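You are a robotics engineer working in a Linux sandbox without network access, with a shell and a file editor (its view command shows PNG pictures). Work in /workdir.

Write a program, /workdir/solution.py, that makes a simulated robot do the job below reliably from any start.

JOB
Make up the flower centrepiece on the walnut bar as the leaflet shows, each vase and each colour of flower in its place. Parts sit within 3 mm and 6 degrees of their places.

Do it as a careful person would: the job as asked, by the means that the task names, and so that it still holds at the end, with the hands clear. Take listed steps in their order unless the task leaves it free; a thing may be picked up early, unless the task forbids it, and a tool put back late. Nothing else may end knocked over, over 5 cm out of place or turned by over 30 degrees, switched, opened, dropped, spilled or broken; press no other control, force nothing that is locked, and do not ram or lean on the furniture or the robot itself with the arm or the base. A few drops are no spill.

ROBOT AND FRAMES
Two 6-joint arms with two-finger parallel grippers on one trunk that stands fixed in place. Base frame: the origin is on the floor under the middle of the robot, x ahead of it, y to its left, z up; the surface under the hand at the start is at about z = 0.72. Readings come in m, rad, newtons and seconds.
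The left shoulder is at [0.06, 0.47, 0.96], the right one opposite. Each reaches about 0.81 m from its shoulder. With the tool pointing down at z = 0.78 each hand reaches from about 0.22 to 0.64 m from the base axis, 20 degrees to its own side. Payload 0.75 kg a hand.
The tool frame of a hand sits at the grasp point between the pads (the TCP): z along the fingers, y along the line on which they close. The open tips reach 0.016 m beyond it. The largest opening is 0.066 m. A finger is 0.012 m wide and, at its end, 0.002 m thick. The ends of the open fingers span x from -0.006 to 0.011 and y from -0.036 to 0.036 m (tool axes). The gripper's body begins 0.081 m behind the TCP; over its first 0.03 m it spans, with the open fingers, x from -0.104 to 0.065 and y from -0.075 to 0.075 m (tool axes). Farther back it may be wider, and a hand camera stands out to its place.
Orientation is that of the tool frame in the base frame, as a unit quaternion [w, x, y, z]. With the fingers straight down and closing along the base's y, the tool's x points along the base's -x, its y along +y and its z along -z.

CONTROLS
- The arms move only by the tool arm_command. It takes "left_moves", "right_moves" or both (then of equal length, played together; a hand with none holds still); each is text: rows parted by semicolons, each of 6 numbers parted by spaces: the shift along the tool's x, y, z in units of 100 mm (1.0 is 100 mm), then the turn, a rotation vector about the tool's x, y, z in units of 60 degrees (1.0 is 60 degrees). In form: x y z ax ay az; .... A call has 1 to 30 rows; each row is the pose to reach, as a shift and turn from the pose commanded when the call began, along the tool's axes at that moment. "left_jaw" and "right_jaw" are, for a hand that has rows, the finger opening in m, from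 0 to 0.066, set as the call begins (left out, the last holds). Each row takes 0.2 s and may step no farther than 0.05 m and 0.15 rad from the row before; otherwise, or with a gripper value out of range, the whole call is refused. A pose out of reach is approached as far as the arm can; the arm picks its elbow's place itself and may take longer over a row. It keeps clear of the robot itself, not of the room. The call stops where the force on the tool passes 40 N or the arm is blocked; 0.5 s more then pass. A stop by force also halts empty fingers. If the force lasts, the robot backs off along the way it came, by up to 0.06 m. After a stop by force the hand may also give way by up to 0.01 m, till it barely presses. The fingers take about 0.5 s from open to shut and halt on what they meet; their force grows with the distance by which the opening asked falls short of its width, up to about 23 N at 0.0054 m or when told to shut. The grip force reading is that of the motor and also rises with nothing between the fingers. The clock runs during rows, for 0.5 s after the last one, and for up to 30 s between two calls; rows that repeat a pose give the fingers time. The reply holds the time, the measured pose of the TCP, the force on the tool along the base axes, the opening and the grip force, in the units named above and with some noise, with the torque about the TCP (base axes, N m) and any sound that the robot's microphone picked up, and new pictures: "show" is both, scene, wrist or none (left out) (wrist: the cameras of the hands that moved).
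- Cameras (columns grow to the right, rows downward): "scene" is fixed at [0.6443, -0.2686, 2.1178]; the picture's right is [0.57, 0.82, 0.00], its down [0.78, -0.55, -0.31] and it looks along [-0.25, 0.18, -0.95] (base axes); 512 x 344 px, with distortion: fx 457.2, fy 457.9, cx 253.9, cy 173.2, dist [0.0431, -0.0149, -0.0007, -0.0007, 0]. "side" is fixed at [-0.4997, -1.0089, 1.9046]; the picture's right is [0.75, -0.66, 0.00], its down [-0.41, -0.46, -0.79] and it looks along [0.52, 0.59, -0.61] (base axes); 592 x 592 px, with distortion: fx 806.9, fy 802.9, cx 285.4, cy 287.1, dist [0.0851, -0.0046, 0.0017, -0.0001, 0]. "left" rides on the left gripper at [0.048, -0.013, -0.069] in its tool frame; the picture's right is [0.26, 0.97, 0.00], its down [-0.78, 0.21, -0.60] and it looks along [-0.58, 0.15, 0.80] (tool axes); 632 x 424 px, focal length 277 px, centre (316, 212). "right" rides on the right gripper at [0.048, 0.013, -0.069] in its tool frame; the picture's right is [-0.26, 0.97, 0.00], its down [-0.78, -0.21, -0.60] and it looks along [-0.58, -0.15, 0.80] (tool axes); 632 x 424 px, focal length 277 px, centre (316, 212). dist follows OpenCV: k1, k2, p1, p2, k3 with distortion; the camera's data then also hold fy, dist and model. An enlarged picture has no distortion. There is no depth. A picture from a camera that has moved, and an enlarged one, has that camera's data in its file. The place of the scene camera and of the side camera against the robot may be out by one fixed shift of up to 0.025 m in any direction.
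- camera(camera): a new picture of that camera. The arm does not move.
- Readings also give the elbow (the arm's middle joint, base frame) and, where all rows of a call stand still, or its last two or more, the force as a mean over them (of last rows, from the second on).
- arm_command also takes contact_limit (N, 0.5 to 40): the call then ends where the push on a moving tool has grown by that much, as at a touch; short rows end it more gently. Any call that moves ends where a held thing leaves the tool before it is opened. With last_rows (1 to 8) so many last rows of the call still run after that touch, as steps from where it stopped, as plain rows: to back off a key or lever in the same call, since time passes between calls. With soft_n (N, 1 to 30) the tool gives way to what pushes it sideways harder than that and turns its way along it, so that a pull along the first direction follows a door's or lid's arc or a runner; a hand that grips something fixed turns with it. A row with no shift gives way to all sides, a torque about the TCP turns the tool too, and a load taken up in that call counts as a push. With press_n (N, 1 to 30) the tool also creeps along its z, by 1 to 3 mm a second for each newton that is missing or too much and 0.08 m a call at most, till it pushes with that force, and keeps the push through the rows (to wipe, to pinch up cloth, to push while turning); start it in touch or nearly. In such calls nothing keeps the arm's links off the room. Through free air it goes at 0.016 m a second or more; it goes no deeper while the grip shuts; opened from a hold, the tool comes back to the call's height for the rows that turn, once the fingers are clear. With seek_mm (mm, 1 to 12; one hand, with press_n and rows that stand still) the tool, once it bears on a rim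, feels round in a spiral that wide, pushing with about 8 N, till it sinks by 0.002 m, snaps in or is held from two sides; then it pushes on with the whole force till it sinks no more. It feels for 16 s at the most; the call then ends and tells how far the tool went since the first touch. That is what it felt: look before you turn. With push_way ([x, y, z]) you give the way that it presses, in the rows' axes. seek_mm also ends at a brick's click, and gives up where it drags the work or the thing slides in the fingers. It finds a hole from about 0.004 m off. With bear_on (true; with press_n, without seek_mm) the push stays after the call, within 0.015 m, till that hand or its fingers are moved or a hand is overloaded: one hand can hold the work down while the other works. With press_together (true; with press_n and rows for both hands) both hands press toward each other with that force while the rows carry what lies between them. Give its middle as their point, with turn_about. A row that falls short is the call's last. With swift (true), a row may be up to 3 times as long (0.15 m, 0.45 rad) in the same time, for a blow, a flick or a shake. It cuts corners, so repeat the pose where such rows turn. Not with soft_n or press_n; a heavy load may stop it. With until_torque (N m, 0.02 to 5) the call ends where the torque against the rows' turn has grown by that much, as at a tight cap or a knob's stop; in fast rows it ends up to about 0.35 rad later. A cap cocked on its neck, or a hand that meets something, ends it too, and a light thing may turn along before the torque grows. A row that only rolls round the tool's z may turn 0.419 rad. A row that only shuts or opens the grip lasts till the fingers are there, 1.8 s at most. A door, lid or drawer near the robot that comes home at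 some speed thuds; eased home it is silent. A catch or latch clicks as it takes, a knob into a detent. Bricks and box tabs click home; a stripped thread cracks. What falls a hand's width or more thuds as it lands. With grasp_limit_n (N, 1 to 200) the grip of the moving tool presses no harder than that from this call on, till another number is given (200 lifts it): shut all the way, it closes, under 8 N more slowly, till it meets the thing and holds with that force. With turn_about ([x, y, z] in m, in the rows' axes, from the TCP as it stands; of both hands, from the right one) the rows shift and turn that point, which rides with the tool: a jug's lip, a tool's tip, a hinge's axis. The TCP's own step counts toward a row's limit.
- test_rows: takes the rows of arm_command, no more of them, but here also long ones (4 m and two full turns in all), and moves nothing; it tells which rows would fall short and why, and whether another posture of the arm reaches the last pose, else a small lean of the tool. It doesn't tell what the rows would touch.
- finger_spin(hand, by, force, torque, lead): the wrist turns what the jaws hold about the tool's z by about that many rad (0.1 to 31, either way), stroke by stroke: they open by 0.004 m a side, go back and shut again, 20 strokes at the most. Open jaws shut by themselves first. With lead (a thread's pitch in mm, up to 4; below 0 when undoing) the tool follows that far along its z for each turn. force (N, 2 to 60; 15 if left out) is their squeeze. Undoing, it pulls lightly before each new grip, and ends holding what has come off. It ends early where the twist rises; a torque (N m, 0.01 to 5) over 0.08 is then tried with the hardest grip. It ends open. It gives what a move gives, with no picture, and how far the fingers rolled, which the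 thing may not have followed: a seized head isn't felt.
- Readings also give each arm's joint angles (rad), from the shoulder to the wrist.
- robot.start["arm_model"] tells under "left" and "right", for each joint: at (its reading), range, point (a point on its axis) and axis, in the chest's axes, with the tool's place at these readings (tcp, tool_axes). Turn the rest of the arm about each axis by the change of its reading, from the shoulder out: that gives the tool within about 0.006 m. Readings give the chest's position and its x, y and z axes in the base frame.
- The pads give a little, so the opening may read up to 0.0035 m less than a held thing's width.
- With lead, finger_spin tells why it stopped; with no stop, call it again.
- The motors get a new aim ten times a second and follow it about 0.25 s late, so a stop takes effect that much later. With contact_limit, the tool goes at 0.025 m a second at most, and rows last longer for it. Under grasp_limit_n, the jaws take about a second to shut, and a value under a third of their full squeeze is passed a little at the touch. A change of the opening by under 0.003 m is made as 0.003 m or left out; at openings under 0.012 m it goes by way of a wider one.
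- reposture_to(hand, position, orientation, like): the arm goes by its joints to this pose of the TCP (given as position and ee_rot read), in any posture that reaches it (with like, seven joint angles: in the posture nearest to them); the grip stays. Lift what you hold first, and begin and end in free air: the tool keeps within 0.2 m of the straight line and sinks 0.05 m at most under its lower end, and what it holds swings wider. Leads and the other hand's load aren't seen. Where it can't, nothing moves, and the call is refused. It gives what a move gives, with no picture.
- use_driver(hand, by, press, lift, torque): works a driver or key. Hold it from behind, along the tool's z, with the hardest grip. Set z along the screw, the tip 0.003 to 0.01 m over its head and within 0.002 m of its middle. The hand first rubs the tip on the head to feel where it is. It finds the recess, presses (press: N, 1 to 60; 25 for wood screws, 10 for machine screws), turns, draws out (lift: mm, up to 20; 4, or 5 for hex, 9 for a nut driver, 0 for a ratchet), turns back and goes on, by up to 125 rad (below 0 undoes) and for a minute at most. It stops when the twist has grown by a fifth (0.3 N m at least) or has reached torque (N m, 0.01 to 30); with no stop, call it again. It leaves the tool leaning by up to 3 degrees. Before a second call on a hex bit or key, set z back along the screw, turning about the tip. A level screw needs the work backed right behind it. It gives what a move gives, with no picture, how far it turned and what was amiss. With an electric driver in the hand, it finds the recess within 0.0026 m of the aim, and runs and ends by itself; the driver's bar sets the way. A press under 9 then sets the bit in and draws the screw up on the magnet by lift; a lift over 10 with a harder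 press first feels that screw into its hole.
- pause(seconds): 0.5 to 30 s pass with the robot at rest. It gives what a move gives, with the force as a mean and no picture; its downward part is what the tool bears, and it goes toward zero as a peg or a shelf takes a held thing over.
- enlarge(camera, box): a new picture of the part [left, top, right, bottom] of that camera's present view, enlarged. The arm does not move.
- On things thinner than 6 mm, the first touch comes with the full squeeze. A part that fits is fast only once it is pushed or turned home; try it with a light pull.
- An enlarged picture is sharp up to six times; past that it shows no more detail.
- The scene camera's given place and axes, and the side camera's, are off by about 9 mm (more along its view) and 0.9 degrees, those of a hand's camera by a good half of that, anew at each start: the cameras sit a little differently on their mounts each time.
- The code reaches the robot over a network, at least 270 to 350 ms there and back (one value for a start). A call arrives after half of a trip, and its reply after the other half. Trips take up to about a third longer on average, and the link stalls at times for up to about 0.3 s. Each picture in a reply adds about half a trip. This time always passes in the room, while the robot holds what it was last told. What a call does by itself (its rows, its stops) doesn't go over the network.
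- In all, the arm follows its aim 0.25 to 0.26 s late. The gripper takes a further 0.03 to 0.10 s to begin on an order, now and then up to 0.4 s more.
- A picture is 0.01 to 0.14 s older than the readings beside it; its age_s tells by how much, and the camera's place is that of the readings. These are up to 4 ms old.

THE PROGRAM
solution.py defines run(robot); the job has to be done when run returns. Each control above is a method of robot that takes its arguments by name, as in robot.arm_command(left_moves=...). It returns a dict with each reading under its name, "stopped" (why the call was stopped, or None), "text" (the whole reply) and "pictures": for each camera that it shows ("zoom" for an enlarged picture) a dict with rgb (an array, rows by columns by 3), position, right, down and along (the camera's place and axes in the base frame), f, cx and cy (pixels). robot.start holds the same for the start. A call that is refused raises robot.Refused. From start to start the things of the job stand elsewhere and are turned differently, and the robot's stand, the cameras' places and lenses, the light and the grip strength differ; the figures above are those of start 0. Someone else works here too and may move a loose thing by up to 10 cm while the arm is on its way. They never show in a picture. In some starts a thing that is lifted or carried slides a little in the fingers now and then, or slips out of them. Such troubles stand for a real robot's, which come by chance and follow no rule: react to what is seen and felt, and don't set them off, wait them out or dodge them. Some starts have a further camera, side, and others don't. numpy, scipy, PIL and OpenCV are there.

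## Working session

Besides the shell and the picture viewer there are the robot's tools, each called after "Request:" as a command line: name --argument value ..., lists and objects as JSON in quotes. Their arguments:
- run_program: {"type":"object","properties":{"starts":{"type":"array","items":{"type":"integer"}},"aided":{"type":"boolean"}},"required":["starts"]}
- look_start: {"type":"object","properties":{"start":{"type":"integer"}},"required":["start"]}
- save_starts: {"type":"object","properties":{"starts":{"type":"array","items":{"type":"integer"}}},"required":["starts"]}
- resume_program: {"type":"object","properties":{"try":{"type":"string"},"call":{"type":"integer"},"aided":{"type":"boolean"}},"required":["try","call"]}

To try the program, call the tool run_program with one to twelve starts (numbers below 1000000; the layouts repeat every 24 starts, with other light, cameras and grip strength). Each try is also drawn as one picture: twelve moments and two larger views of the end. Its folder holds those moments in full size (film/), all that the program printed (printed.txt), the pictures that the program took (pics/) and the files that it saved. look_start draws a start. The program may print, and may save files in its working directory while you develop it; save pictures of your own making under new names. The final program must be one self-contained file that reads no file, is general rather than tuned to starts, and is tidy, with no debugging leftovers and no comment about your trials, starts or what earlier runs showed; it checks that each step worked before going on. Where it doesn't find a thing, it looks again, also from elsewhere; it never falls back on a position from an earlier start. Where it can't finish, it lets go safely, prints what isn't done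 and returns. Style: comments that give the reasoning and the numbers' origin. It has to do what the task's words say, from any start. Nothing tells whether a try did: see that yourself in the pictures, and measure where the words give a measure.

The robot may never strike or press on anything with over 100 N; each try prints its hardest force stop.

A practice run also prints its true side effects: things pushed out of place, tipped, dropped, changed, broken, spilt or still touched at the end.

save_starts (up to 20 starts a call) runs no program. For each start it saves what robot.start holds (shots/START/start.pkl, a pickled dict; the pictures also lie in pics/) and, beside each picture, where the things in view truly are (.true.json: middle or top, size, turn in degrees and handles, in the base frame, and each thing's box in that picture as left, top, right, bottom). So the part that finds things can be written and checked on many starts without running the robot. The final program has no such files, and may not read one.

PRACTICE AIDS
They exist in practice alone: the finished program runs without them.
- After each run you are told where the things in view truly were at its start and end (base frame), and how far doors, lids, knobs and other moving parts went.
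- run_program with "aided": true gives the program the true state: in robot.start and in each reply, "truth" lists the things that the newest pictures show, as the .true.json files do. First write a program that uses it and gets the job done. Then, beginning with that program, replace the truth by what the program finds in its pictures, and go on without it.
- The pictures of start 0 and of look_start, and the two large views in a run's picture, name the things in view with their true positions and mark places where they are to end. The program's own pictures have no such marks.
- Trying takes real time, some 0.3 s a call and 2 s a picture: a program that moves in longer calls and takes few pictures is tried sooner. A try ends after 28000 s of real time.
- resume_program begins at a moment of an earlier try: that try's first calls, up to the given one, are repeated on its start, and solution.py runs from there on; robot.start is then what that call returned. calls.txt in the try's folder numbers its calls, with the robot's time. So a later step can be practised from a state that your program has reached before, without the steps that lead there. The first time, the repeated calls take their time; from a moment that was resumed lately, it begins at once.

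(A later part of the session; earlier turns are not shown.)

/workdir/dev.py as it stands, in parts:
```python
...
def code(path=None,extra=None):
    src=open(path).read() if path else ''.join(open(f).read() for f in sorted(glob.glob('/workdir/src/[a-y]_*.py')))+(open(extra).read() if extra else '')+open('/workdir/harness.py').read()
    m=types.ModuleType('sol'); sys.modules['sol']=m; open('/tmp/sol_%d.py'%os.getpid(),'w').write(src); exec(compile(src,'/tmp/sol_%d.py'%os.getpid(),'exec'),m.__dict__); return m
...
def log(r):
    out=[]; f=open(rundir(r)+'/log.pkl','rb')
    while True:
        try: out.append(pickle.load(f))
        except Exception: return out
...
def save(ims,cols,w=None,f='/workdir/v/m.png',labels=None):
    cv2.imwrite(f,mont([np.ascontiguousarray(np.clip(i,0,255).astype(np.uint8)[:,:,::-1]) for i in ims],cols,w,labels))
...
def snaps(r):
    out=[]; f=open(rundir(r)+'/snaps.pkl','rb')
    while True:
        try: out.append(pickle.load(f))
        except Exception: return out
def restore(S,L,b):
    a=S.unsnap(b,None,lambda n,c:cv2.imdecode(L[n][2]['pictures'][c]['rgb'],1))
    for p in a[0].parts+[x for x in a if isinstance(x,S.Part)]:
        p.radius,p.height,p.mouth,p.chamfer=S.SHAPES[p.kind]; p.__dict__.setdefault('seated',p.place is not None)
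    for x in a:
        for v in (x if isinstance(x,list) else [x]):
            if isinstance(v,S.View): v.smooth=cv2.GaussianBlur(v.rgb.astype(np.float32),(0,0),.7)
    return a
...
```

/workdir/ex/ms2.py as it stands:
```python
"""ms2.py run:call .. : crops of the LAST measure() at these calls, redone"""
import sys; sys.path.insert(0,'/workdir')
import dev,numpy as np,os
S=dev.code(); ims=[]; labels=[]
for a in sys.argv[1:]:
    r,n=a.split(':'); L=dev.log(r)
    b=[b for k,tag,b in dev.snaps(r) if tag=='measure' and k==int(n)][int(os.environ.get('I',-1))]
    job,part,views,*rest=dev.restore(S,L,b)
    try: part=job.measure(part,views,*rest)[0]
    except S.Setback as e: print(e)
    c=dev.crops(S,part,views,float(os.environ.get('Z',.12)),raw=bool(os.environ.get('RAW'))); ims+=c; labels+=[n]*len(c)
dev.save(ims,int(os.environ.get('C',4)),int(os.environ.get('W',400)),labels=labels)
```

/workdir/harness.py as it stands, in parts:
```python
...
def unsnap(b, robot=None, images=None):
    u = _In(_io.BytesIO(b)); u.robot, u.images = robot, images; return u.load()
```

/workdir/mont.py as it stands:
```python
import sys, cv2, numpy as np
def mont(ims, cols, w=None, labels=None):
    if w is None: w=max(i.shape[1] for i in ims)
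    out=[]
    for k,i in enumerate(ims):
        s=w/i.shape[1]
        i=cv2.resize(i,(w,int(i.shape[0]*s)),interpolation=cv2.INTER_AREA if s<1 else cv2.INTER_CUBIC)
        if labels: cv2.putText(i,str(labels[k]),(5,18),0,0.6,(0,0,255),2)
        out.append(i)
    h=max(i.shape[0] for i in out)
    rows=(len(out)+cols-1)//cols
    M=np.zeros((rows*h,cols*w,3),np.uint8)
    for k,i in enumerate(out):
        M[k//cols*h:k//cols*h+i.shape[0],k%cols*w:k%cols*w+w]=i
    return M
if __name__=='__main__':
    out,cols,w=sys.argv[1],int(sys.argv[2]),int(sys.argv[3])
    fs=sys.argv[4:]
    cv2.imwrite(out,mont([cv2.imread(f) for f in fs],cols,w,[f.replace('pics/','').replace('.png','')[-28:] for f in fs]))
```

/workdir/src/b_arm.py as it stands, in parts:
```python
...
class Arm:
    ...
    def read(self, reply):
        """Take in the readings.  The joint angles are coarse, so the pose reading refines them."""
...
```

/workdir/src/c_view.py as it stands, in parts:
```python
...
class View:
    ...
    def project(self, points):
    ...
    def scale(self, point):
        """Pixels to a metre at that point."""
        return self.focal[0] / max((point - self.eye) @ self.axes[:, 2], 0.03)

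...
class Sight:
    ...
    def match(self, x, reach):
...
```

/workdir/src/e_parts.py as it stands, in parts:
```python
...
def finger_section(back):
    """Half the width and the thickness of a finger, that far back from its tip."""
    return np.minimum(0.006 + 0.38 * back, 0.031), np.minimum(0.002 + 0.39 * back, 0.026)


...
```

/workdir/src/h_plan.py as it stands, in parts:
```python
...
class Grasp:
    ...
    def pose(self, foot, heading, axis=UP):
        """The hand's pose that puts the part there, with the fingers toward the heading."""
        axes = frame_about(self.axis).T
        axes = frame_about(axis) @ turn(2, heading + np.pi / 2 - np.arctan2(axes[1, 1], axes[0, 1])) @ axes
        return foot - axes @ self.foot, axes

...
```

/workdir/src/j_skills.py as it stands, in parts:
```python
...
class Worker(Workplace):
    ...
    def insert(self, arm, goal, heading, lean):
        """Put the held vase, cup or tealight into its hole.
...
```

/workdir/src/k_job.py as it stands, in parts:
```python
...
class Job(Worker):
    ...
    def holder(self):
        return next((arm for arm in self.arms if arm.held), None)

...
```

```bash
cd /workdir && RAW=1 Z=.1 W=400 python3 ex/ms2.py 025_start26:762 025_start26:767 025_start30:780 025_start30:785 025_start34:694 025_start34:699 2>&1 | cut -c1-200; grep -n "inserted tealight" runs/025_start3[04]/notes.txt
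```

```text
[0 0s] measure tealight [[39, 40], [15, 17], [46, 49], [27, 31], [28, 57], [47, 67]] [-1.5  0.1  0.2  4.   1.7 -0.2  0.5 -0.1]
[0 0s] measure tealight [[27, 51], [25, 51], [60, 60], [30, 36], [16, 62], [10, 68]] [  0.1  -0.3  -0.6 -44.4 -31.    0.2  -0.2  -0.2]
[0 0s] measure tealight [[40, 42], [17, 18], [24, 46], [13, 28], [32, 58], [35, 67]] [-0.  -0.   0.2  0.8 -1.2 -0.1  0.4  3.5]
[0 0s] measure tealight [[16, 51], [28, 51], [58, 58], [27, 31], [16, 65], [11, 68]] [-0.3  0.5 -0.4 -7.2 -2.4  0.3 -0.2 -0.6]
[0 0s] measure tealight [[39, 40], [22, 23], [39, 47], [25, 31], [56, 58], [42, 64]] [-0.2  0.   0.1  3.7 -0.8  0.5  0.5  2.6]
[0 0s] measure tealight [[15, 51], [26, 51], [63, 63], [37, 42], [18, 63], [7, 67]] [  0.5   0.9   0.5  18.2 -28.9  -0.    0.   -0.3]
runs/025_start30/notes.txt:464:[639 1501s] inserted tealight 7 0
runs/025_start30/notes.txt:492:[687 1602s] inserted tealight 8 0
runs/025_start30/notes.txt:545:[780 1808s] inserted tealight 9 1
runs/025_start34/notes.txt:435:[649 1439s] inserted tealight 7 0
runs/025_start34/notes.txt:463:[694 1531s] inserted tealight 8 0
```

View /workdir/v/m.png

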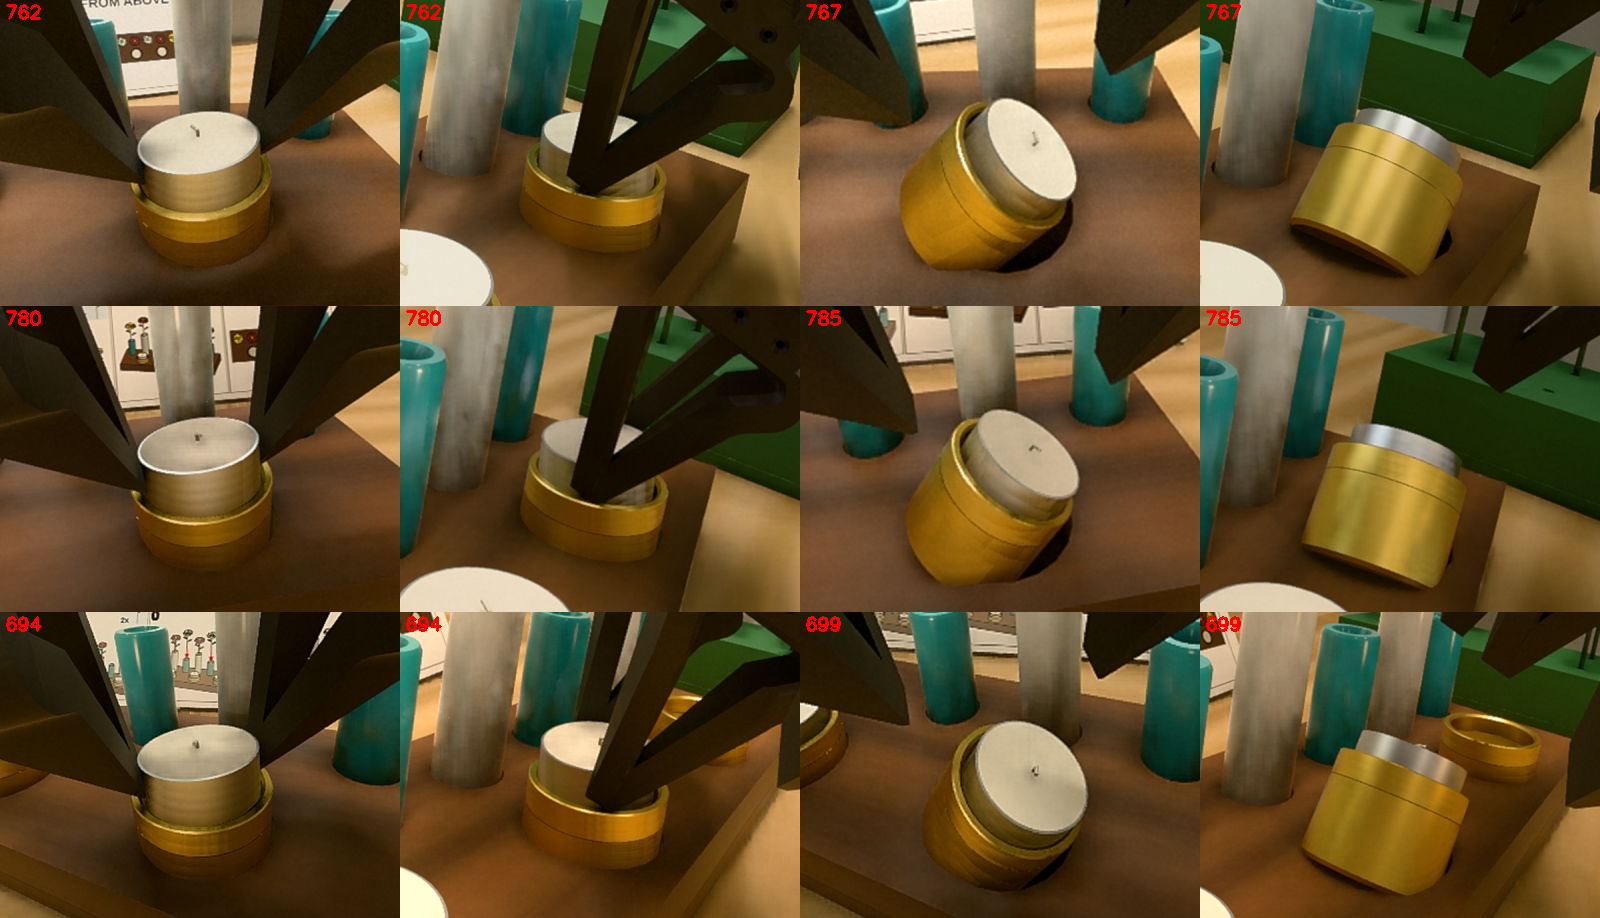

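```bash
cd /workdir && python3 - <<'E'
import dev,glob,re,numpy as np
for d in sorted(glob.glob('runs/025*')):
    r=d.split('/')[-1]; L=dev.log(r); t=open(d+'/notes.txt').read().splitlines()
    for i,l in enumerate(t):
        m=re.match(r'\[(\d+) .*inserted tealight',l)
        if m:
            n=int(m[1]); k=L[n+1][1]; side='left' if 'left_moves' in k else 'right'
            tk=[x for x in t[:i] if 'take tealight' in x][-1]
            print(r[4:],n,tk.split('tealight')[1][:26],t[i-1].split(']',1)[1],t[i-3].split(']',1)[1][:28],'| w',L[n][2][side+'_grip_width'],L[n+1][2][side+'_grip_width'],L[n+2][2][side+'_grip_width'],'f',L[n+1][2][side+'_grasp_force'])
E
```

```text
Traceback (most recent call last):
  File "<stdin>", line 9, in <module>
KeyError: 'left_grip_width'
```

```bash
cd /workdir && sed -n '/^\[8[4-9][0-9] /p;/^\[9[0-2][0-9] /p' runs/025_start35/notes.txt | grep -v " way " | cut -c1-200; RAW=1 Z=.09 W=400 python3 ex/ms2.py $(grep "measure tealight" runs/025_start35/notes.txt | sed 's/^\[\([0-9]*\) .*/\1/' | uniq | awk '$1>868 && $1<925 {print "025_start35:"$1}' | head -6) >/dev/null
```

```text
[840 1936s] measure tealight [[40, 42], [16, 16], [23, 34], [9, 41], [31, 61], [43, 62]] [ 0.1  0.1  0.1 -0.6 -1.4  1.2  1.   0. ]
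[840 1936s] seen [ 0.7 -0.9 -2.6] [ 4.2 -0.4]
[840 1936s] inserted tealight 8 1
[845 1944s] measure tealight [[48, 51], [41, 51], [57, 61], [30, 52], [54, 64], [23, 67]] [-1.6 -1.7  0.7  0.1 -6.9 -0.6 -1.3 -1.3]
[845 1944s] END tealight 8 [ 0.6 -0.9  0.7] [0.4 0.1] 0.8725
[848 1957s] find_bar 154 171 [-0.4  0.1  3.2]
[851 1957s] survey False 20 {'white': 2, 'red': 3, 'yellow': 2, 'tealight': 1}
[851 1957s] === plan tealight None 9 free 0.7879 direct 0.5228 relay 0
[851 1957s] watch right 0.4720 0.2100 [-4.6038 56.    ]
[854 1972s] measure tealight [[73, 78]] [-0.3 -1.1  0.5 -0.1 -0.4]
[854 1972s] locate [-0.3  0.9  0.5] 0.9359
[854 1972s] take tealight ('right', 0.0158, 50) 84.0000 0.5340
[856 1979s] measure tealight [[77, 78]] [-0.1 -3.4  0.6  0.2 -0.5]
[856 1979s] locate [-0.1  3.7  0.6] 0.9872
[860 1986s] shut [ 0.1  0.7 -0.3] 0.0365
[861 1988s] === plan tealight None 9 held 0.7879 direct 0.6491 relay 0
[863 1999s] watch left 0.0761 0.2600 [-170.515   20.   ]
[869 2013s] measure tealight [[40, 43], [35, 39], [31, 41], [1, 28], [83, 96], [97, 110]] [ -2.4   0.9   0.7 -11.1   2.2  -0.9   0.4   5. ]
[869 2013s] insert tealight 9 right 0.0700 [ 1.07  0.77  1.5  -0.92  1.16  2.04]
[873 2018s] measure tealight [[39, 43], [36, 38], [23, 45], [0, 25], [43, 63], [62, 70]] [-0.6  0.2 -0.   6.2 -1.4 -0.6  0.2  0.2]
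[875 2021s] home [-2.5  1.2  5.3] [ 4.1 -1.6]
[876 2026s] slid [ 0.7  0.1 -2.1] [ 4.7 -1.3]
[879 2028s] measure tealight [[22, 24], [14, 16], [7, 43], [17, 21], [55, 62], [47, 60]] [ 0.5  0.1 -0.1  5.7 -4.4  1.7  1.1  2.5]
[879 2028s] seen [-0.7  0.7 -2.3] [ 4.6 -1.7]
[884 2035s] measure tealight [[41, 43], [33, 37], [20, 43], [21, 27], [57, 65], [65, 71]] [-0.7  0.1  0.3 -3.3  4.  -0.5 -0.7 -3. ]
[885 2037s] home [-2.3  1.1  5.1] [ 3.9 -1.1]
[886 2041s] slid [ 0.1  0.4 -2.2] [ 4.4 -0.7]
[889 2044s] measure tealight [[16, 23], [14, 16], [7, 44], [17, 21], [49, 62], [52, 61]] [ 0.7 -0.2 -0.1  3.3  3.   0.8  0.6  3.1]
[889 2044s] measure tealight [[16, 24], [15, 16], [8, 44], [17, 21], [49, 62], [53, 62]] [  0.7  -0.3  -0.1 -12.3  12.7   0.    0.    1.7]
[889 2044s] seen [-0.8  0.3 -2.4] [4.3 0.4]
[894 2051s] measure tealight [[36, 42], [35, 37], [22, 44], [22, 26], [55, 63], [66, 70]] [-0.3  0.2  0.3 12.7 -6.  -0.7 -0.8 -4. ]
[899 2057s] home [-1.8  0.3  5.1] [ 3.6 -1.4]
[900 2061s] slid [ 0.3 -0.1 -2.4] [ 4.2 -0.7]
[903 2064s] measure tealight [[18, 23], [15, 16], [7, 43], [17, 21], [51, 63], [52, 60]] [ 0.2 -0.3  0.2  1.6 -4.9  0.7  0.7  3.2]
[903 2064s] seen [-0.8  0.2 -2.2] [ 4.  -0.9]
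[908 2070s] measure tealight [[39, 43], [33, 37], [17, 43], [21, 26], [60, 64], [60, 71]] [-0.4  0.5 -0.5  2.6  2.7 -0.7 -0.6 -3.8]
[909 2072s] home [-2.5  0.4  3.8] [ 4.1 -1.1]
[910 2076s] slid [ 0.1  0.2 -2.3] [ 4.6 -0.5]
[913 2079s] measure tealight [[18, 23], [14, 16], [13, 44], [17, 21], [53, 63], [54, 61]] [ 0.4 -0.2 -0.   1.3  2.8  0.5  0.7  3.4]
[913 2079s] seen [-0.7  0.2 -2.3] [ 4.8 -0.5]
[918 2086s] measure tealight [[37, 43], [34, 37], [9, 43], [21, 27], [58, 64], [64, 70]] [-0.2  0.2  0.1 -2.7 -1.3 -0.   0.  -1.5]
[919 2088s] home [-1.6  1.   6.4] [ 3.5 -1. ]
[920 2092s] slid [-0.4  0.3 -2. ] [ 4.6 -0.6]
[921 2093s] SETBACK the tealight would not go in
[925 2109s] find_bar 154 171 [-0.6 -1.3 -3.1]
```

View /workdir/v/m.png

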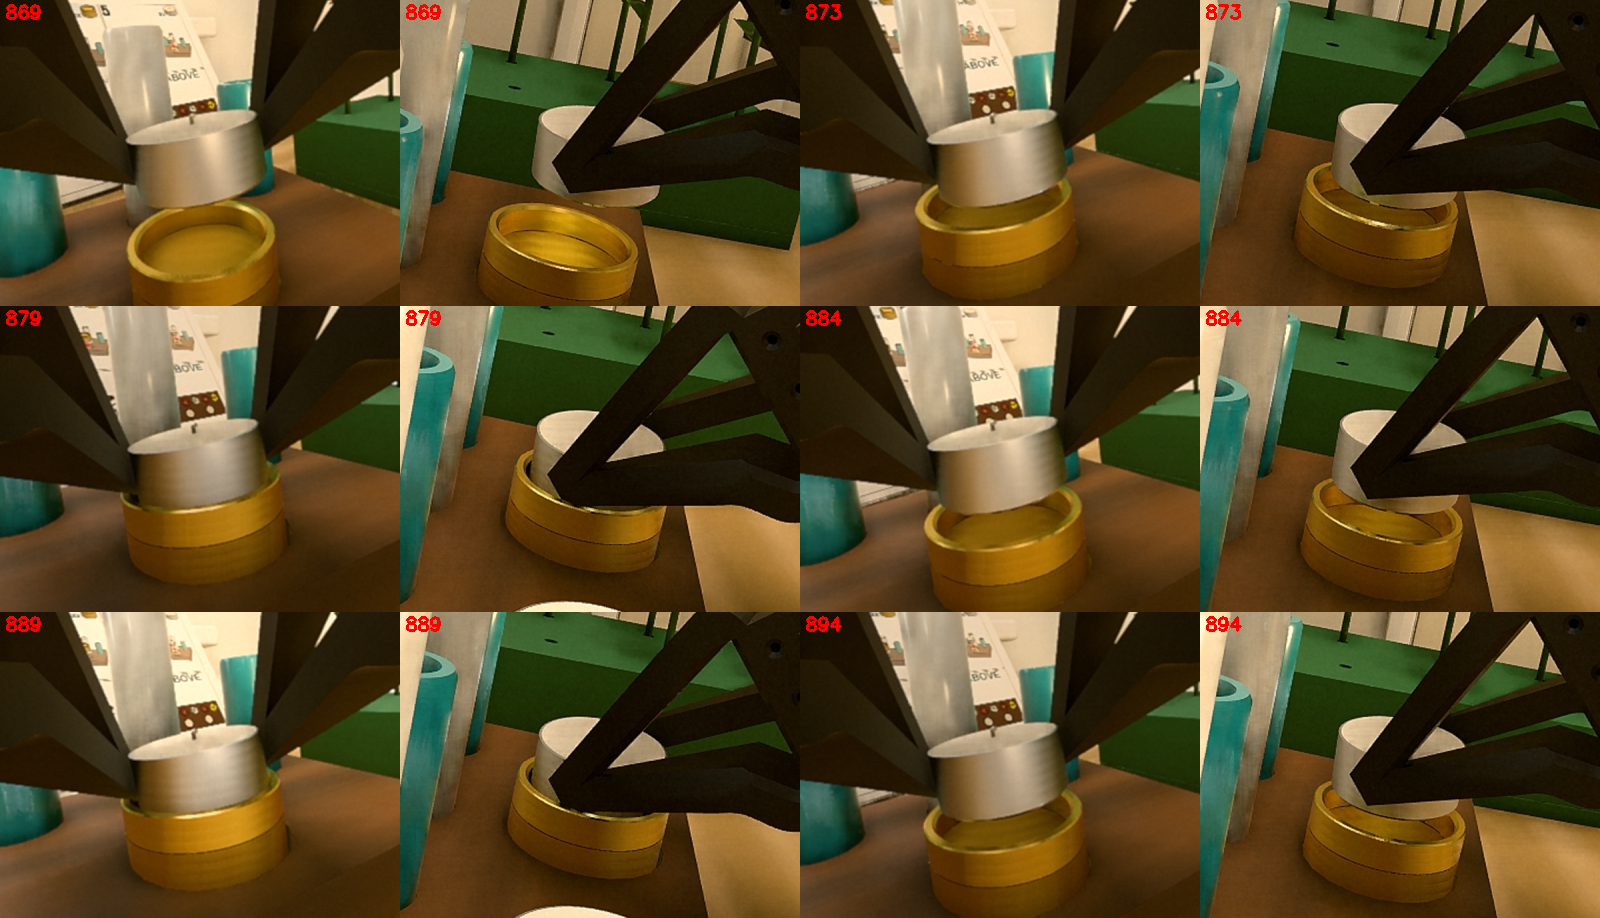

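```bash
cd /workdir && cat > ex/hand.py <<'E'
import sys; sys.path.insert(0,'/workdir')
import dev,numpy as np,os,cv2
S=dev.code(); ims=[]
for a in sys.argv[1:]:
    r,n=a.split(':'); L=dev.log(r)
    b=[b for k,tag,b in dev.snaps(r) if tag=='measure' and k==int(n)][-1]
    job,part,views,*rest=dev.restore(S,L,b); arm=job.holder(); tcp,axes=arm.pose()
    for v in views:
        k=6; im=cv2.resize(v.rgb,None,fx=k,fy=k,interpolation=cv2.INTER_CUBIC); im=(255*(im/255.)**.55).astype(np.uint8)
        for sg in (1,-1):
            for y in (0,1):
                pts=[]
                for s in (1,-1):
                    for back in (0,.01,.02,.04)[::s]:
                        h,t=S.finger_section(back); pts.append([s*h*-1 if 0 else s*h,sg*(arm.width/2+y*t),S.FINGER_TIP-back])
                pts=[pts[i] for i in (3,2,1,0,7,6,5,4)]
                px=(v.project(tcp+np.array(pts)@axes.T)+.5)*k-.5
                cv2.polylines(im,[px.round().astype(np.int32)],False,(0,255,0) if y else (255,0,255),2)
        c=v.project(tcp+.008*axes[:,2])*k; h=.06*v.scale(tcp)*k/2; g=300/h
        im=cv2.warpAffine(im,np.array([[g,0,390-g*c[0]],[0,g,300-g*c[1]]]),(780,600),flags=cv2.INTER_AREA)
        ims.append(im[::-1,::-1] if v.axes[2,1]>0 else im)
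dev.save(ims[1::2],3,530)
E
python3 ex/hand.py 025_start35:879 025_start35:869 025_start26:762 025_start26:750 025_start34:694 025_start30:780
```

```text
(no output)
```

View /workdir/v/m.png

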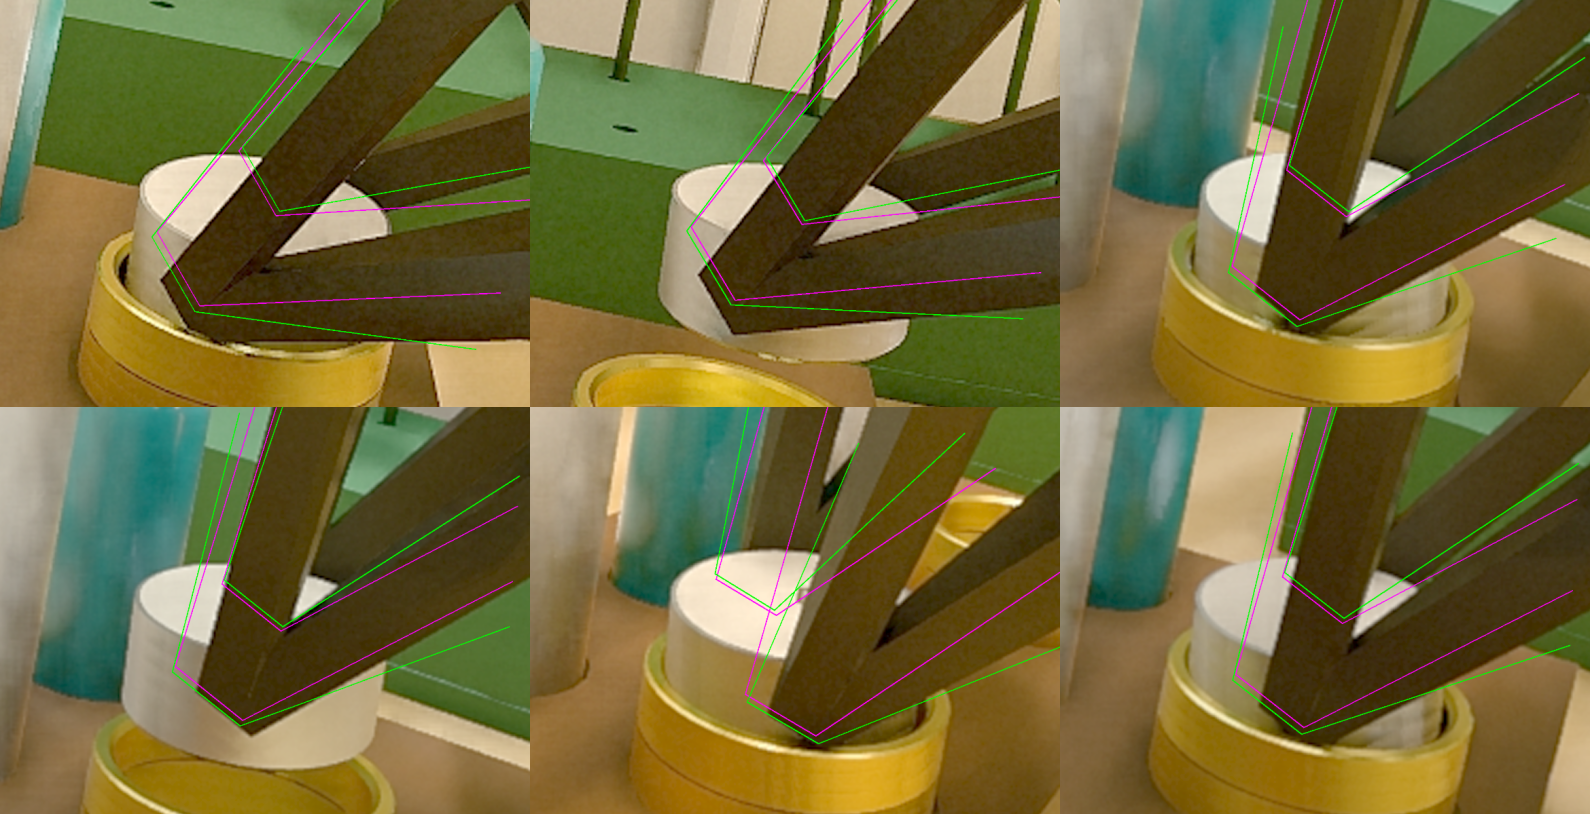

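```bash
cd /workdir && python3 - <<'E'
import dev,glob,re,numpy as np
for d in sorted(glob.glob('runs/025*')):
    r=d.split('/')[-1]; L=dev.log(r); t=open(d+'/notes.txt').read().splitlines()
    for i,l in enumerate(t):
        m=re.match(r'\[(\d+) .*inserted tealight',l)
        if m:
            n=int(m[1]); k=L[n+1][1]; side='left' if 'left_moves' in k else 'right'
            tk=[x for x in t[:i] if 'take tealight' in x][-1]
            e=[x for x in t[i:] if 'END tealight' in x][0]
            print(r[9:],n,tk.split('tealight')[1][:22],t[i-1].split(']',1)[1],'| w',L[n+1][2][side+'_grip_width'],L[n+2][2][side+'_grip_width'],e.split('tealight')[1])
E
```

```text
24 630  ('left', 0.0148, 15)   seen [ 0.5 -0.2 -5. ] [5.1 0.7] | w 0.0468 0.0468  7 [ 0.4 -0.2  0. ] [0.  0.6] 0.8824
24 670  ('left', 0.0158, 30)   seen [ 0.8 -0.2 -4.1] [ 3.9 -0.2] | w 0.0465 0.0465  8 [-0.6  0.1  0.2] [-0.4 -0.2] 0.9510
24 742  ('right', 0.0148, 15)  seen [ 0.8  0.4 -5.7] [ 5.  -0.6] | w 0.0465 0.0465  9 [-0.9 -0.1  0.1] [ 0.3 -0.3] 0.8922
26 636  ('left', 0.0158, 30)   seen [ 1.1 -0.9 -3.7] [ 4.9 -0.7] | w 0.0462 0.0462  7 [-0.4 -0.  -0.1] [0.2 0.2] 0.9412
26 682  ('left', 0.0158, 30)   seen [ 2.   0.6 -8. ] [ 4.1 -0.7] | w 0.0464 0.0464  8 [-0.3  0.2 -0.1] [ 0.2 -0.4] 0.9804
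26 762  ('right', 0.0158, 30)  seen [-0.6 -0.2 -4.7] [ 4.8 -0.8] | w 0.0456 0.0464  9 [-1.1  0.3  6.4] [ -1.5 -10.3] 0.5098
27 690  ('left', 0.0158, 30)   seen [ 1.6  0.4 -4.3] [4.5 0.3] | w 0.0466 0.0466  7 [-0.5 -0.   0. ] [-0.7 -0.3] 0.8824
27 732  ('left', 0.0158, 40)   seen [ 0.9  0.5 -6.5] [3.7 0.4] | w 0.0466 0.0466  8 [-0.5 -0.9 -0.1] [-0.2 -0.1] 0.9510
27 811  ('right', 0.0158, 30)  seen [ 0.6  0.4 -5.6] [ 4.6 -0.9] | w 0.0458 0.0456  9 [-1.2 -1.4  0.6] [0.5 0.3] 0.9118
29 615  ('left', 0.0148, 15)   seen [ 0.8 -0.2 -6.4] [ 5.  -0.2] | w 0.0462 0.0462  7 [-0.3 -0.7  0.4] [0.3 0. ] 0.9314
29 652  ('left', 0.0158, 30)   seen [ 1.   0.  -5.7] [ 3.7 -0.6] | w 0.0465 0.0465  8 [-0.7 -0.4 -0.1] [ 0.1 -0. ] 0.9804
29 719  ('right', 0.0135, 0)   seen [ 1.4  0.  -4.9] [ 4.2 -0.5] | w 0.0465 0.0465  9 [ 0.5 -0.4  0.1] [ 0.3 -0. ] 0.9314
30 639  ('left', 0.0148, 15)   seen [ 1.7 -0.3 -4.7] [6.5 1.2] | w 0.0461 0.0461  7 [ 0.5 -0.5 -0. ] [-1.  -0.1] 0.9118
30 687  ('left', 0.0158, 30)   seen [ 1.1  0.7 -6. ] [3.7 0.6] | w 0.0464 0.0464  8 [-0.9 -0.4  0.9] [ 0.1 -0.5] 0.9216
30 780  ('right', 0.0158, 30)  seen [ 0.1 -1.  -4.5] [ 5.  -0.4] | w 0.0461 0.0464  9 [-0.1  0.3  7.6] [ 7.1 -1.8] 0.4314
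31 661  ('left', 0.0158, 40)   seen [ 3.  -0.1 -4.3] [ 5.1 -0.8] | w 0.0464 0.0464  7 [-0.1 -0.4 -0.2] [0.2 0. ] 0.8824
31 771  ('right', 0.0158, 40)  seen [ 2.7  0.3 -4.7] [5.  0.1] | w 0.0464 0.0464  8 [ 0.7 -0.3  0.1] [ 0.9 -0. ] 0.8922
31 844  ('right', 0.0158, 30)  seen [ 0.4 -0.2 -5.9] [ 4.7 -0.2] | w 0.0464 0.0464  9 [-0.1 -0.7 -0. ] [ 0.2 -0.4] 0.9608
32 579  ('left', 0.0148, 15)   seen [ 0.9  0.4 -6.9] [ 4.3 -0.2] | w 0.0465 0.0465  7 [ 0.1 -0.1 -0.2] [ 0.2 -0.3] 0.9706
32 628  ('right', 0.0158, 30)  seen [ 1.  -0.8 -3.5] [3.9 0.1] | w 0.0462 0.0465  8 [ 0.5  0.3 -0.1] [-0.3 -1.3] 0.7843
32 701  ('right', 0.0158, 30)  seen [ 1.9  0.  -2.6] [ 4.2 -0.7] | w 0.0469 0.0465  9 [ 0.3 -0.1 -0. ] [ 0.9 -0.2] 0.8431
34 649  ('left', 0.0148, 15)   seen [ 0.8 -0.2 -6.7] [3.9 0.8] | w 0.0464 0.0464  7 [-0.5 -0.4  0.2] [-0.2  0.8] 0.7549
34 694  ('right', 0.0158, 30)  seen [ 0.3 -1.  -4.1] [4.1 0. ] | w 0.0456 0.0464  8 [-1.2  0.2  8.5] [ 9.6 -4.4] 0.4020
35 792  ('left', 0.0148, 15)   seen [ 1.8  0.2 -6. ] [4.8 0.4] | w 0.0464 0.0464  7 [0.  0.6 0. ] [ 0.4 -0.4] 0.9804
35 840  ('right', 0.0158, 30)  seen [ 0.7 -0.9 -2.6] [ 4.2 -0.4] | w 0.0464 0.0466  8 [ 0.6 -0.9  0.7] [0.4 0.1] 0.8725
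36 766  ('left', 0.0158, 30)   seen [ 1.9 -0.8 -4.3] [4.8 0.6] | w 0.0463 0.0463  7 [ 0.1 -0.3  0.2] [ 0.3 -0.4] 0.9314
36 812  ('left', 0.0158, 40)   seen [ 0.6  0.3 -4.7] [5.4 0.6] | w 0.0463 0.0463  8 [-0.3  0.   0.2] [-0.  -0.7] 0.8137
36 943  ('right', 0.0148, 15)  seen [ 0.6  0.9 -4.8] [4.7 0.4] | w 0.0463 0.0463  9 [-0.7 -0.1 -0.1] [-0.3 -0.4] 0.9216
```

```bash
cd /workdir && cat > ex/tips.py <<'E'
import sys; sys.path.insert(0,'/workdir')
import dev,numpy as np,os,cv2,glob
S=dev.code(); ims=[]; lab=[]
for d in sorted(glob.glob('/workdir/runs/025*'))[:int(sys.argv[1])]:
    r=d.split('/')[-1]; L=dev.log(r); done=set()
    for k,tag,b in dev.snaps(r):
        if tag!='measure' or len(done)==2: continue
        job,part,views,*rest=S.unsnap(b)
        v=views[0]
        if v.arm.side in done or v.arm.held or not .035<v.width<.045: continue
        job,part,views,*rest=dev.restore(S,L,b); v=views[0]; done.add(v.arm.side)
        tcp,axes=v.arm.pose(v.joints+v.arm.calibration[:6]); K=4
        im=cv2.resize(v.rgb,None,fx=K,fy=K,interpolation=cv2.INTER_CUBIC); im=(255*(im/255.)**.55).astype(np.uint8)
        for sg in (1,-1):
            for y in (0,1):
                pts=[[.0025+s*(.0045+.42*back),sg*(v.width/2+y*(.002+.39*back)),.016-back] for s,back in ((1,.03),(1,0),(-1,0),(-1,.03))]
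                px=(v.project(tcp+np.array(pts)@axes.T)+.5)*K-.5
                cv2.polylines(im,[px.round().astype(np.int32)],False,(0,255,0) if y else (255,0,255),1)
        c=(v.project(tcp+.012*axes[:,2])*K).astype(int); ims.append(im[c[1]-170:c[1]+170,c[0]-340:c[0]+340]); lab.append(r[9:]+v.arm.side[0]+str((1000*v.arm.calibration[9:12]).round(1)))
dev.save(ims,3,530,labels=lab)
E
python3 ex/tips.py 6
```

```text
(no output)
```

View /workdir/v/m.png

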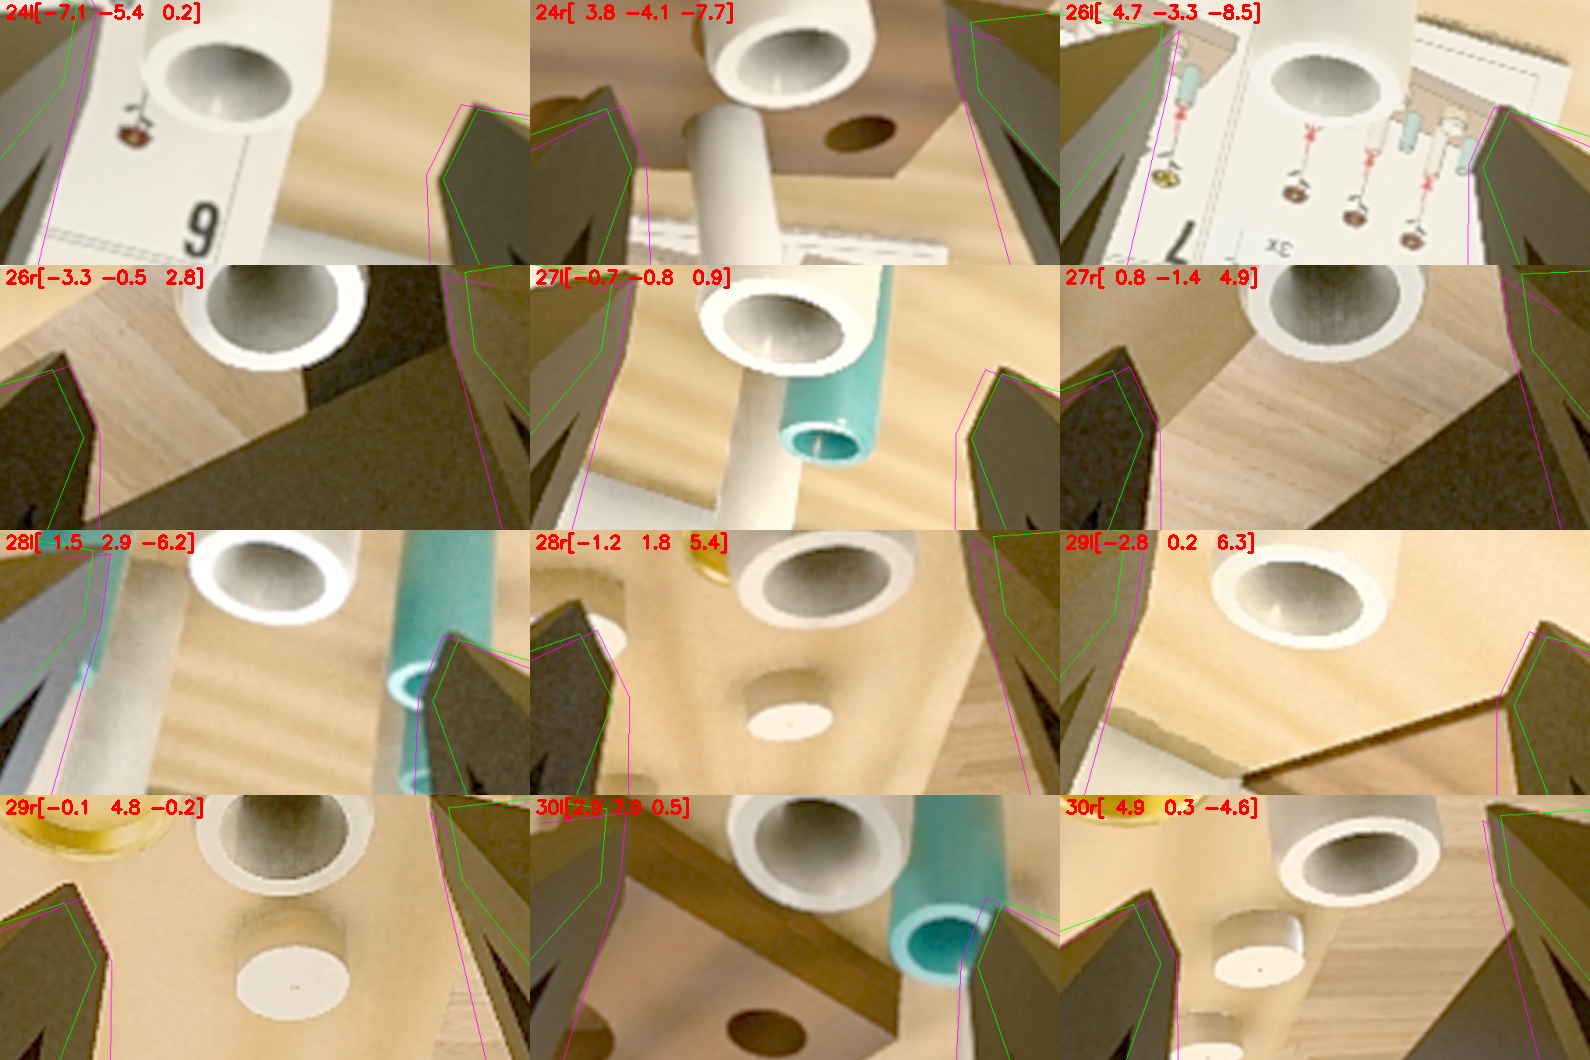

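```bash
cd /workdir && python3 - <<'E'
import glob,re
for d in sorted(glob.glob('runs/025*')):
    t=open(d+'/notes.txt').read().splitlines()
    for i,l in enumerate(t):
        if 'REPLAN' in l:
            tk=[x for x in t[:i] if '] take ' in x or 'hand over' in x][-1]; n=l.split()[0]
            ms=[x for x in t[max(0,i-4):i] if x.startswith(n+' ') and 'measure' in x]
            print(d[-2:],n,re.sub(r'\s+',' ',tk.split(']',1)[1])[:42],len(ms),re.sub(r'\s+',' ',ms[0].split(' ',4)[4].split(']] ')[1])[:32],'|',re.sub(r'\s+',' ',ms[-1].split(' ',4)[4])[:24])
E
```

```text
24 [119  take tall ('left', 0.088, 45) -100.0000 1 1 [ 1.9 0.2 -2.3 -40.6 26. 0. 0.1  | [[49, 56], [86, 108], [9
24 [297  take short ('left', 0.066, 68) 84.0000 0. 3 [-3.9 0.6 1.1 14.3 10.2 -1.1 1.8 | [[34, 41], [55, 64], [0,
24 [373  take short ('right', 0.062, 65) 88.0000 0 2 [-2. -1.6 -0. 6.3 4.1 -0.2 -1.2  | [[55, 59], [38, 53], [9,
24 [1462  take short ('left', 0.062, 65) -92.0000 0 3 [ 0.7 0.9 -0.8 37.8 81.5 0.3 0.2 | [[37, 39], [41, 58], [8,
24 [1514  take flower ('right', 0.126, 20) 80.0000  3 [-1.4 1.3 0.2 57.8 19.9 -1.4 -0. | [[47, 152], [108, 112], 
24 [1520  take flower ('right', 0.126, 20) 80.0000  1 [-3. 1. -0.4 55.3 -6. 0.7 0.6 0. | [[107, 154], [106, 113],
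24 [1948  take flower ('left', 0.126, 0) -60.0000 1 3 [-0.1 0.3 1. 16.4 11.8 -0.1 -1.1 | [[72, 138], [102, 111], 
24 [1954  take flower ('left', 0.126, 0) -60.0000 1 2 [ 2. 1.6 -0.1 -38.2 -27.3 -0.4 0 | [[86, 138], [99, 108], [
24 [2006  take flower ('left', 0.126, 0) -60.0000 1 2 [ 0.9 1.8 0.3 -9.2 -4.7 -1.1 -0. | [[94, 136], [105, 114], 
26 [132  take tall ('left', 0.088, 45) -100.0000 1 3 [ -0.1 -0.1 1.4 27.3 -22.7 0.2 0 | [[62, 72], [92, 103], [6
26 [341  take short ('left', 0.066, 68) 60.0000 1. 3 [-0.4 3.1 1.2 2.3 12.7] | [[49, 55], [91, 101]] [-
26 [379  take short ('right', 0.066, 56) 116.0000  2 [ -3.2 0.5 2.2 6.8 -16.2 -0.5 1. | [[52, 59], [47, 74], [11
26 [621  take tealight ('left', 0.0158, 30) -136.0 3 [ -1.8 2. 1.4 -35. -35.9 -0.5 0. | [[56, 61], [37, 47], [43
26 [668  take tealight ('left', 0.0158, 30) -120.0 1 [-3.1 1.9 2.2 -1.3 -5.7 0.4 0.8  | [[48, 60], [45, 47], [40
27 [255  take short ('left', 0.066, 62) 56.0000 1. 3 [ -2.8 0.3 0.7 -14.9 13.4 -1.5 1 | [[48, 55], [58, 62], [8,
27 [388  take short ('right', 0.062, 65) 120.0000  3 [ -0.4 0. -1.5 -45. 3.9 -1.1 -1. | [[39, 56], [44, 59], [10
27 [427  take short ('right', 0.062, 65) 120.0000  2 [-1.9 -0.6 0.4 12.9 -9. -1.1 -2. | [[46, 57], [37, 46], [5,
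27 [1124  take flower ('right', 0.126, 0) 60.0000 1 1 [ -1.8 1. -0.2 37.5 -7.1 0.2 -0. | [[103, 144], [108, 114],
28 [139  take tall ('left', 0.088, 45) 20.0000 1.0 1 [ -1.2 1.3 0.7 38.5 -48.5 -0.1 0 | [[67, 75], [94, 102], [1
29 [138  take tall ('left', 0.088, 45) -96.0000 1. 2 [ -0.5 0.3 0.8 -27.3 -24.9 -0.1  | [[54, 68], [100, 108], [
29 [280  take short ('left', 0.062, 65) 48.0000 0. 2 [ -3.2 2. 1.3 -31.6 19.1 -0.7 2. | [[32, 48], [38, 46], [0,
29 [326  take short ('left', 0.066, 68) 8.0000 0.8 3 [ 1.1 0.8 2.9 -15.3 9.8 1.2 0.2  | [[48, 51], [45, 55], [0,
29 [478  take cup ('left', 0.028, 30) -88.0000 0.8 2 [ 4. 0.7 0.2 -0.7 -13.9 -0.8 0.7 | [[48, 129], [27, 74], [4
29 [1027  take flower ('right', 0.126, 0) 36.0000 1 3 [ 0.7 0.8 2.5 -29.6 -23.7 0.2 1. | [[51, 138], [99, 113], [
30 [252  take short ('left', 0.066, 62) -92.0000 1 2 [-1.3 -0.7 0.5 4.8 1.8 -1.4 2. - | [[52, 59], [41, 60], [10
30 [340  take short ('right', 0.066, 56) 128.0000  1 [ -4.8 -0.1 2.3 15.3 -37. 0.8 0. | [[59, 67], [54, 66], [39
30 [370  take short ('right', 0.066, 56) 128.0000  3 [ 1.8 -0.6 0.7 -1.2 22.7 -1. -1. | [[41, 62], [44, 60], [30
31 [275  take short ('left', 0.062, 55) -92.0000 1 2 [-1.5 0.6 1.2 40.5 4.2 -0.9 1. 1 | [[52, 57], [42, 68], [81
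31 [414  take short ('right', 0.066, 62) 88.0000 0 2 [-1.6 0.5 -0.4 36.3 19.3 -1.5 -2 | [[40, 52], [58, 64], [7,
31 [753  take tealight ('right', 0.0158, 40) 72.00 3 [ 0.8 0.7 0.3 -52. 19.4] | [[63, 64], [41, 56]] [ 0
31 [1231  hand over 0.9697 ('left', 0.126, 72) ('ri 2 [-0.6 -0.8 -0.6 8.4 -3.1 0.1 1.  | [[38, 41], [96, 104], [0
31 [1459  take cup ('left', 0.028, 48) -32.0000 0.0 3 [ -0.5 0.1 0.2 -14.5 4.2 -0. 0.  | [[72, 91], [56, 90], [35
31 [1511  take flower ('left', 0.126, 62) -16.0000  2 [ 0.9 -0.3 2.1 10.4 -9.1 -0.8 0. | [[30, 43], [107, 118], [
31 [1604  take flower ('left', 0.126, 72) -12.0000  2 [-1.2 0. -1.7 64.9 -8.7 0.3 0.6  | [[31, 38], [104, 111], [
32 [1277  take flower ('right', 0.126, 0) 56.0000 1 2 [ 1.8 0.7 -1.6 -17.6 -7.8 -0.4 - | [[100, 142], [98, 111], 
32 [1929  take flower ('right', 0.126, 20) 68.0000  3 [ 1.9 0.4 -0.8 -4. 5.4 -0.3 -0.9 | [[43, 152], [91, 118], [
32 [1935  take flower ('right', 0.126, 20) 68.0000  3 [ -1. 1. 0.5 17.7 -19.9 -0.1 -0. | [[42, 152], [113, 118], 
32 [1941  take flower ('right', 0.126, 20) 68.0000  3 [-0.4 -1. -0.4 15.5 18.8 -0. 0.  | [[46, 154], [78, 118], [
32 [1947  take flower ('right', 0.126, 20) 68.0000  3 [ 0.1 0.3 0.1 -5. -14. 0.1 -0.2  | [[92, 134], [18, 97], [4
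32 [1953  take flower ('right', 0.126, 20) 68.0000  2 [-1. 0.2 0. 5.1 3.8 -0.1 0.2 -0. | [[111, 132], [107, 112],
32 [2015  take flower ('right', 0.126, 35) 56.0000  1 [ 2.3 1.2 0. -23.1 -11.2 0.1 -0. | [[94, 100], [108, 116], 
34 [311  take short ('left', 0.066, 62) -104.0000  1 [-4.1 0.6 1.2 -1.4 -5.8 -0.2 -1. | [[49, 51], [48, 61], [4,
34 [357  take short ('left', 0.066, 68) -64.0000 1 2 [-2.5 -0.2 1.1 -5.8 10.4 -1.4 0. | [[43, 49], [40, 53], [0,
35 [307  take short ('left', 0.062, 65) -72.0000 0 2 [ -1.5 0.5 1. 83. -27.2 0.1 -0.4 | [[29, 62], [43, 48], [7,
35 [378  take short ('left', 0.066, 56) -96.0000 1 2 [ -2.4 0.6 1.2 42.1 -25.2 0.9 -0 | [[58, 63], [51, 68], [10
35 [1204  take tealight ('right', 0.0158, 50) 84.00 1 [ 1.4 -1.7 -2.4 -100.4 56.4 1. 1 | [[58, 62], [36, 39], [19
36 [314  take short ('left', 0.066, 62) -112.0000  3 [-0.2 0.9 -0.6 12.6 11.7 0.3 1.8 | [[48, 66], [50, 68], [7,
36 [334  take short ('left', 0.066, 62) -112.0000  3 [ -0.9 0.1 0.6 -59.6 -14.8 -1. 1 | [[47, 61], [46, 53], [9,
36 [436  take short ('right', 0.066, 62) 116.0000  3 [ -4.3 0. -0.7 -10.6 -9.9 -0.8 - | [[42, 59], [48, 67], [14
36 [481  take short ('right', 0.066, 62) 128.0000  3 [ -3.6 1.2 1.3 21.5 -24.7 -1.2 - | [[40, 57], [47, 62], [12
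36 [612  take cup ('left', 0.028, 30) -88.0000 1.0 3 [ 2.4 0.4 -2.6 -38.5 -11.9 -0.3  | [[85, 129], [63, 88], [1
36 [995  take flower ('right', 0.126, 35) -64.0000 1 [ 1. -1.8 0.7 -24. 28.7 3.3 -1.  | [[91, 102], [111, 114], 
37 [319  take short ('left', 0.062, 65) -128.0000  2 [ -2.4 0.4 0.6 1.7 -13.8 -0.2 -0 | [[37, 48], [39, 48], [3,
37 [404  take short ('right', 0.066, 62) 116.0000  2 [ -1.1 -0.2 1.2 20.3 -12.1 -2.5  | [[55, 67], [54, 62], [13
```

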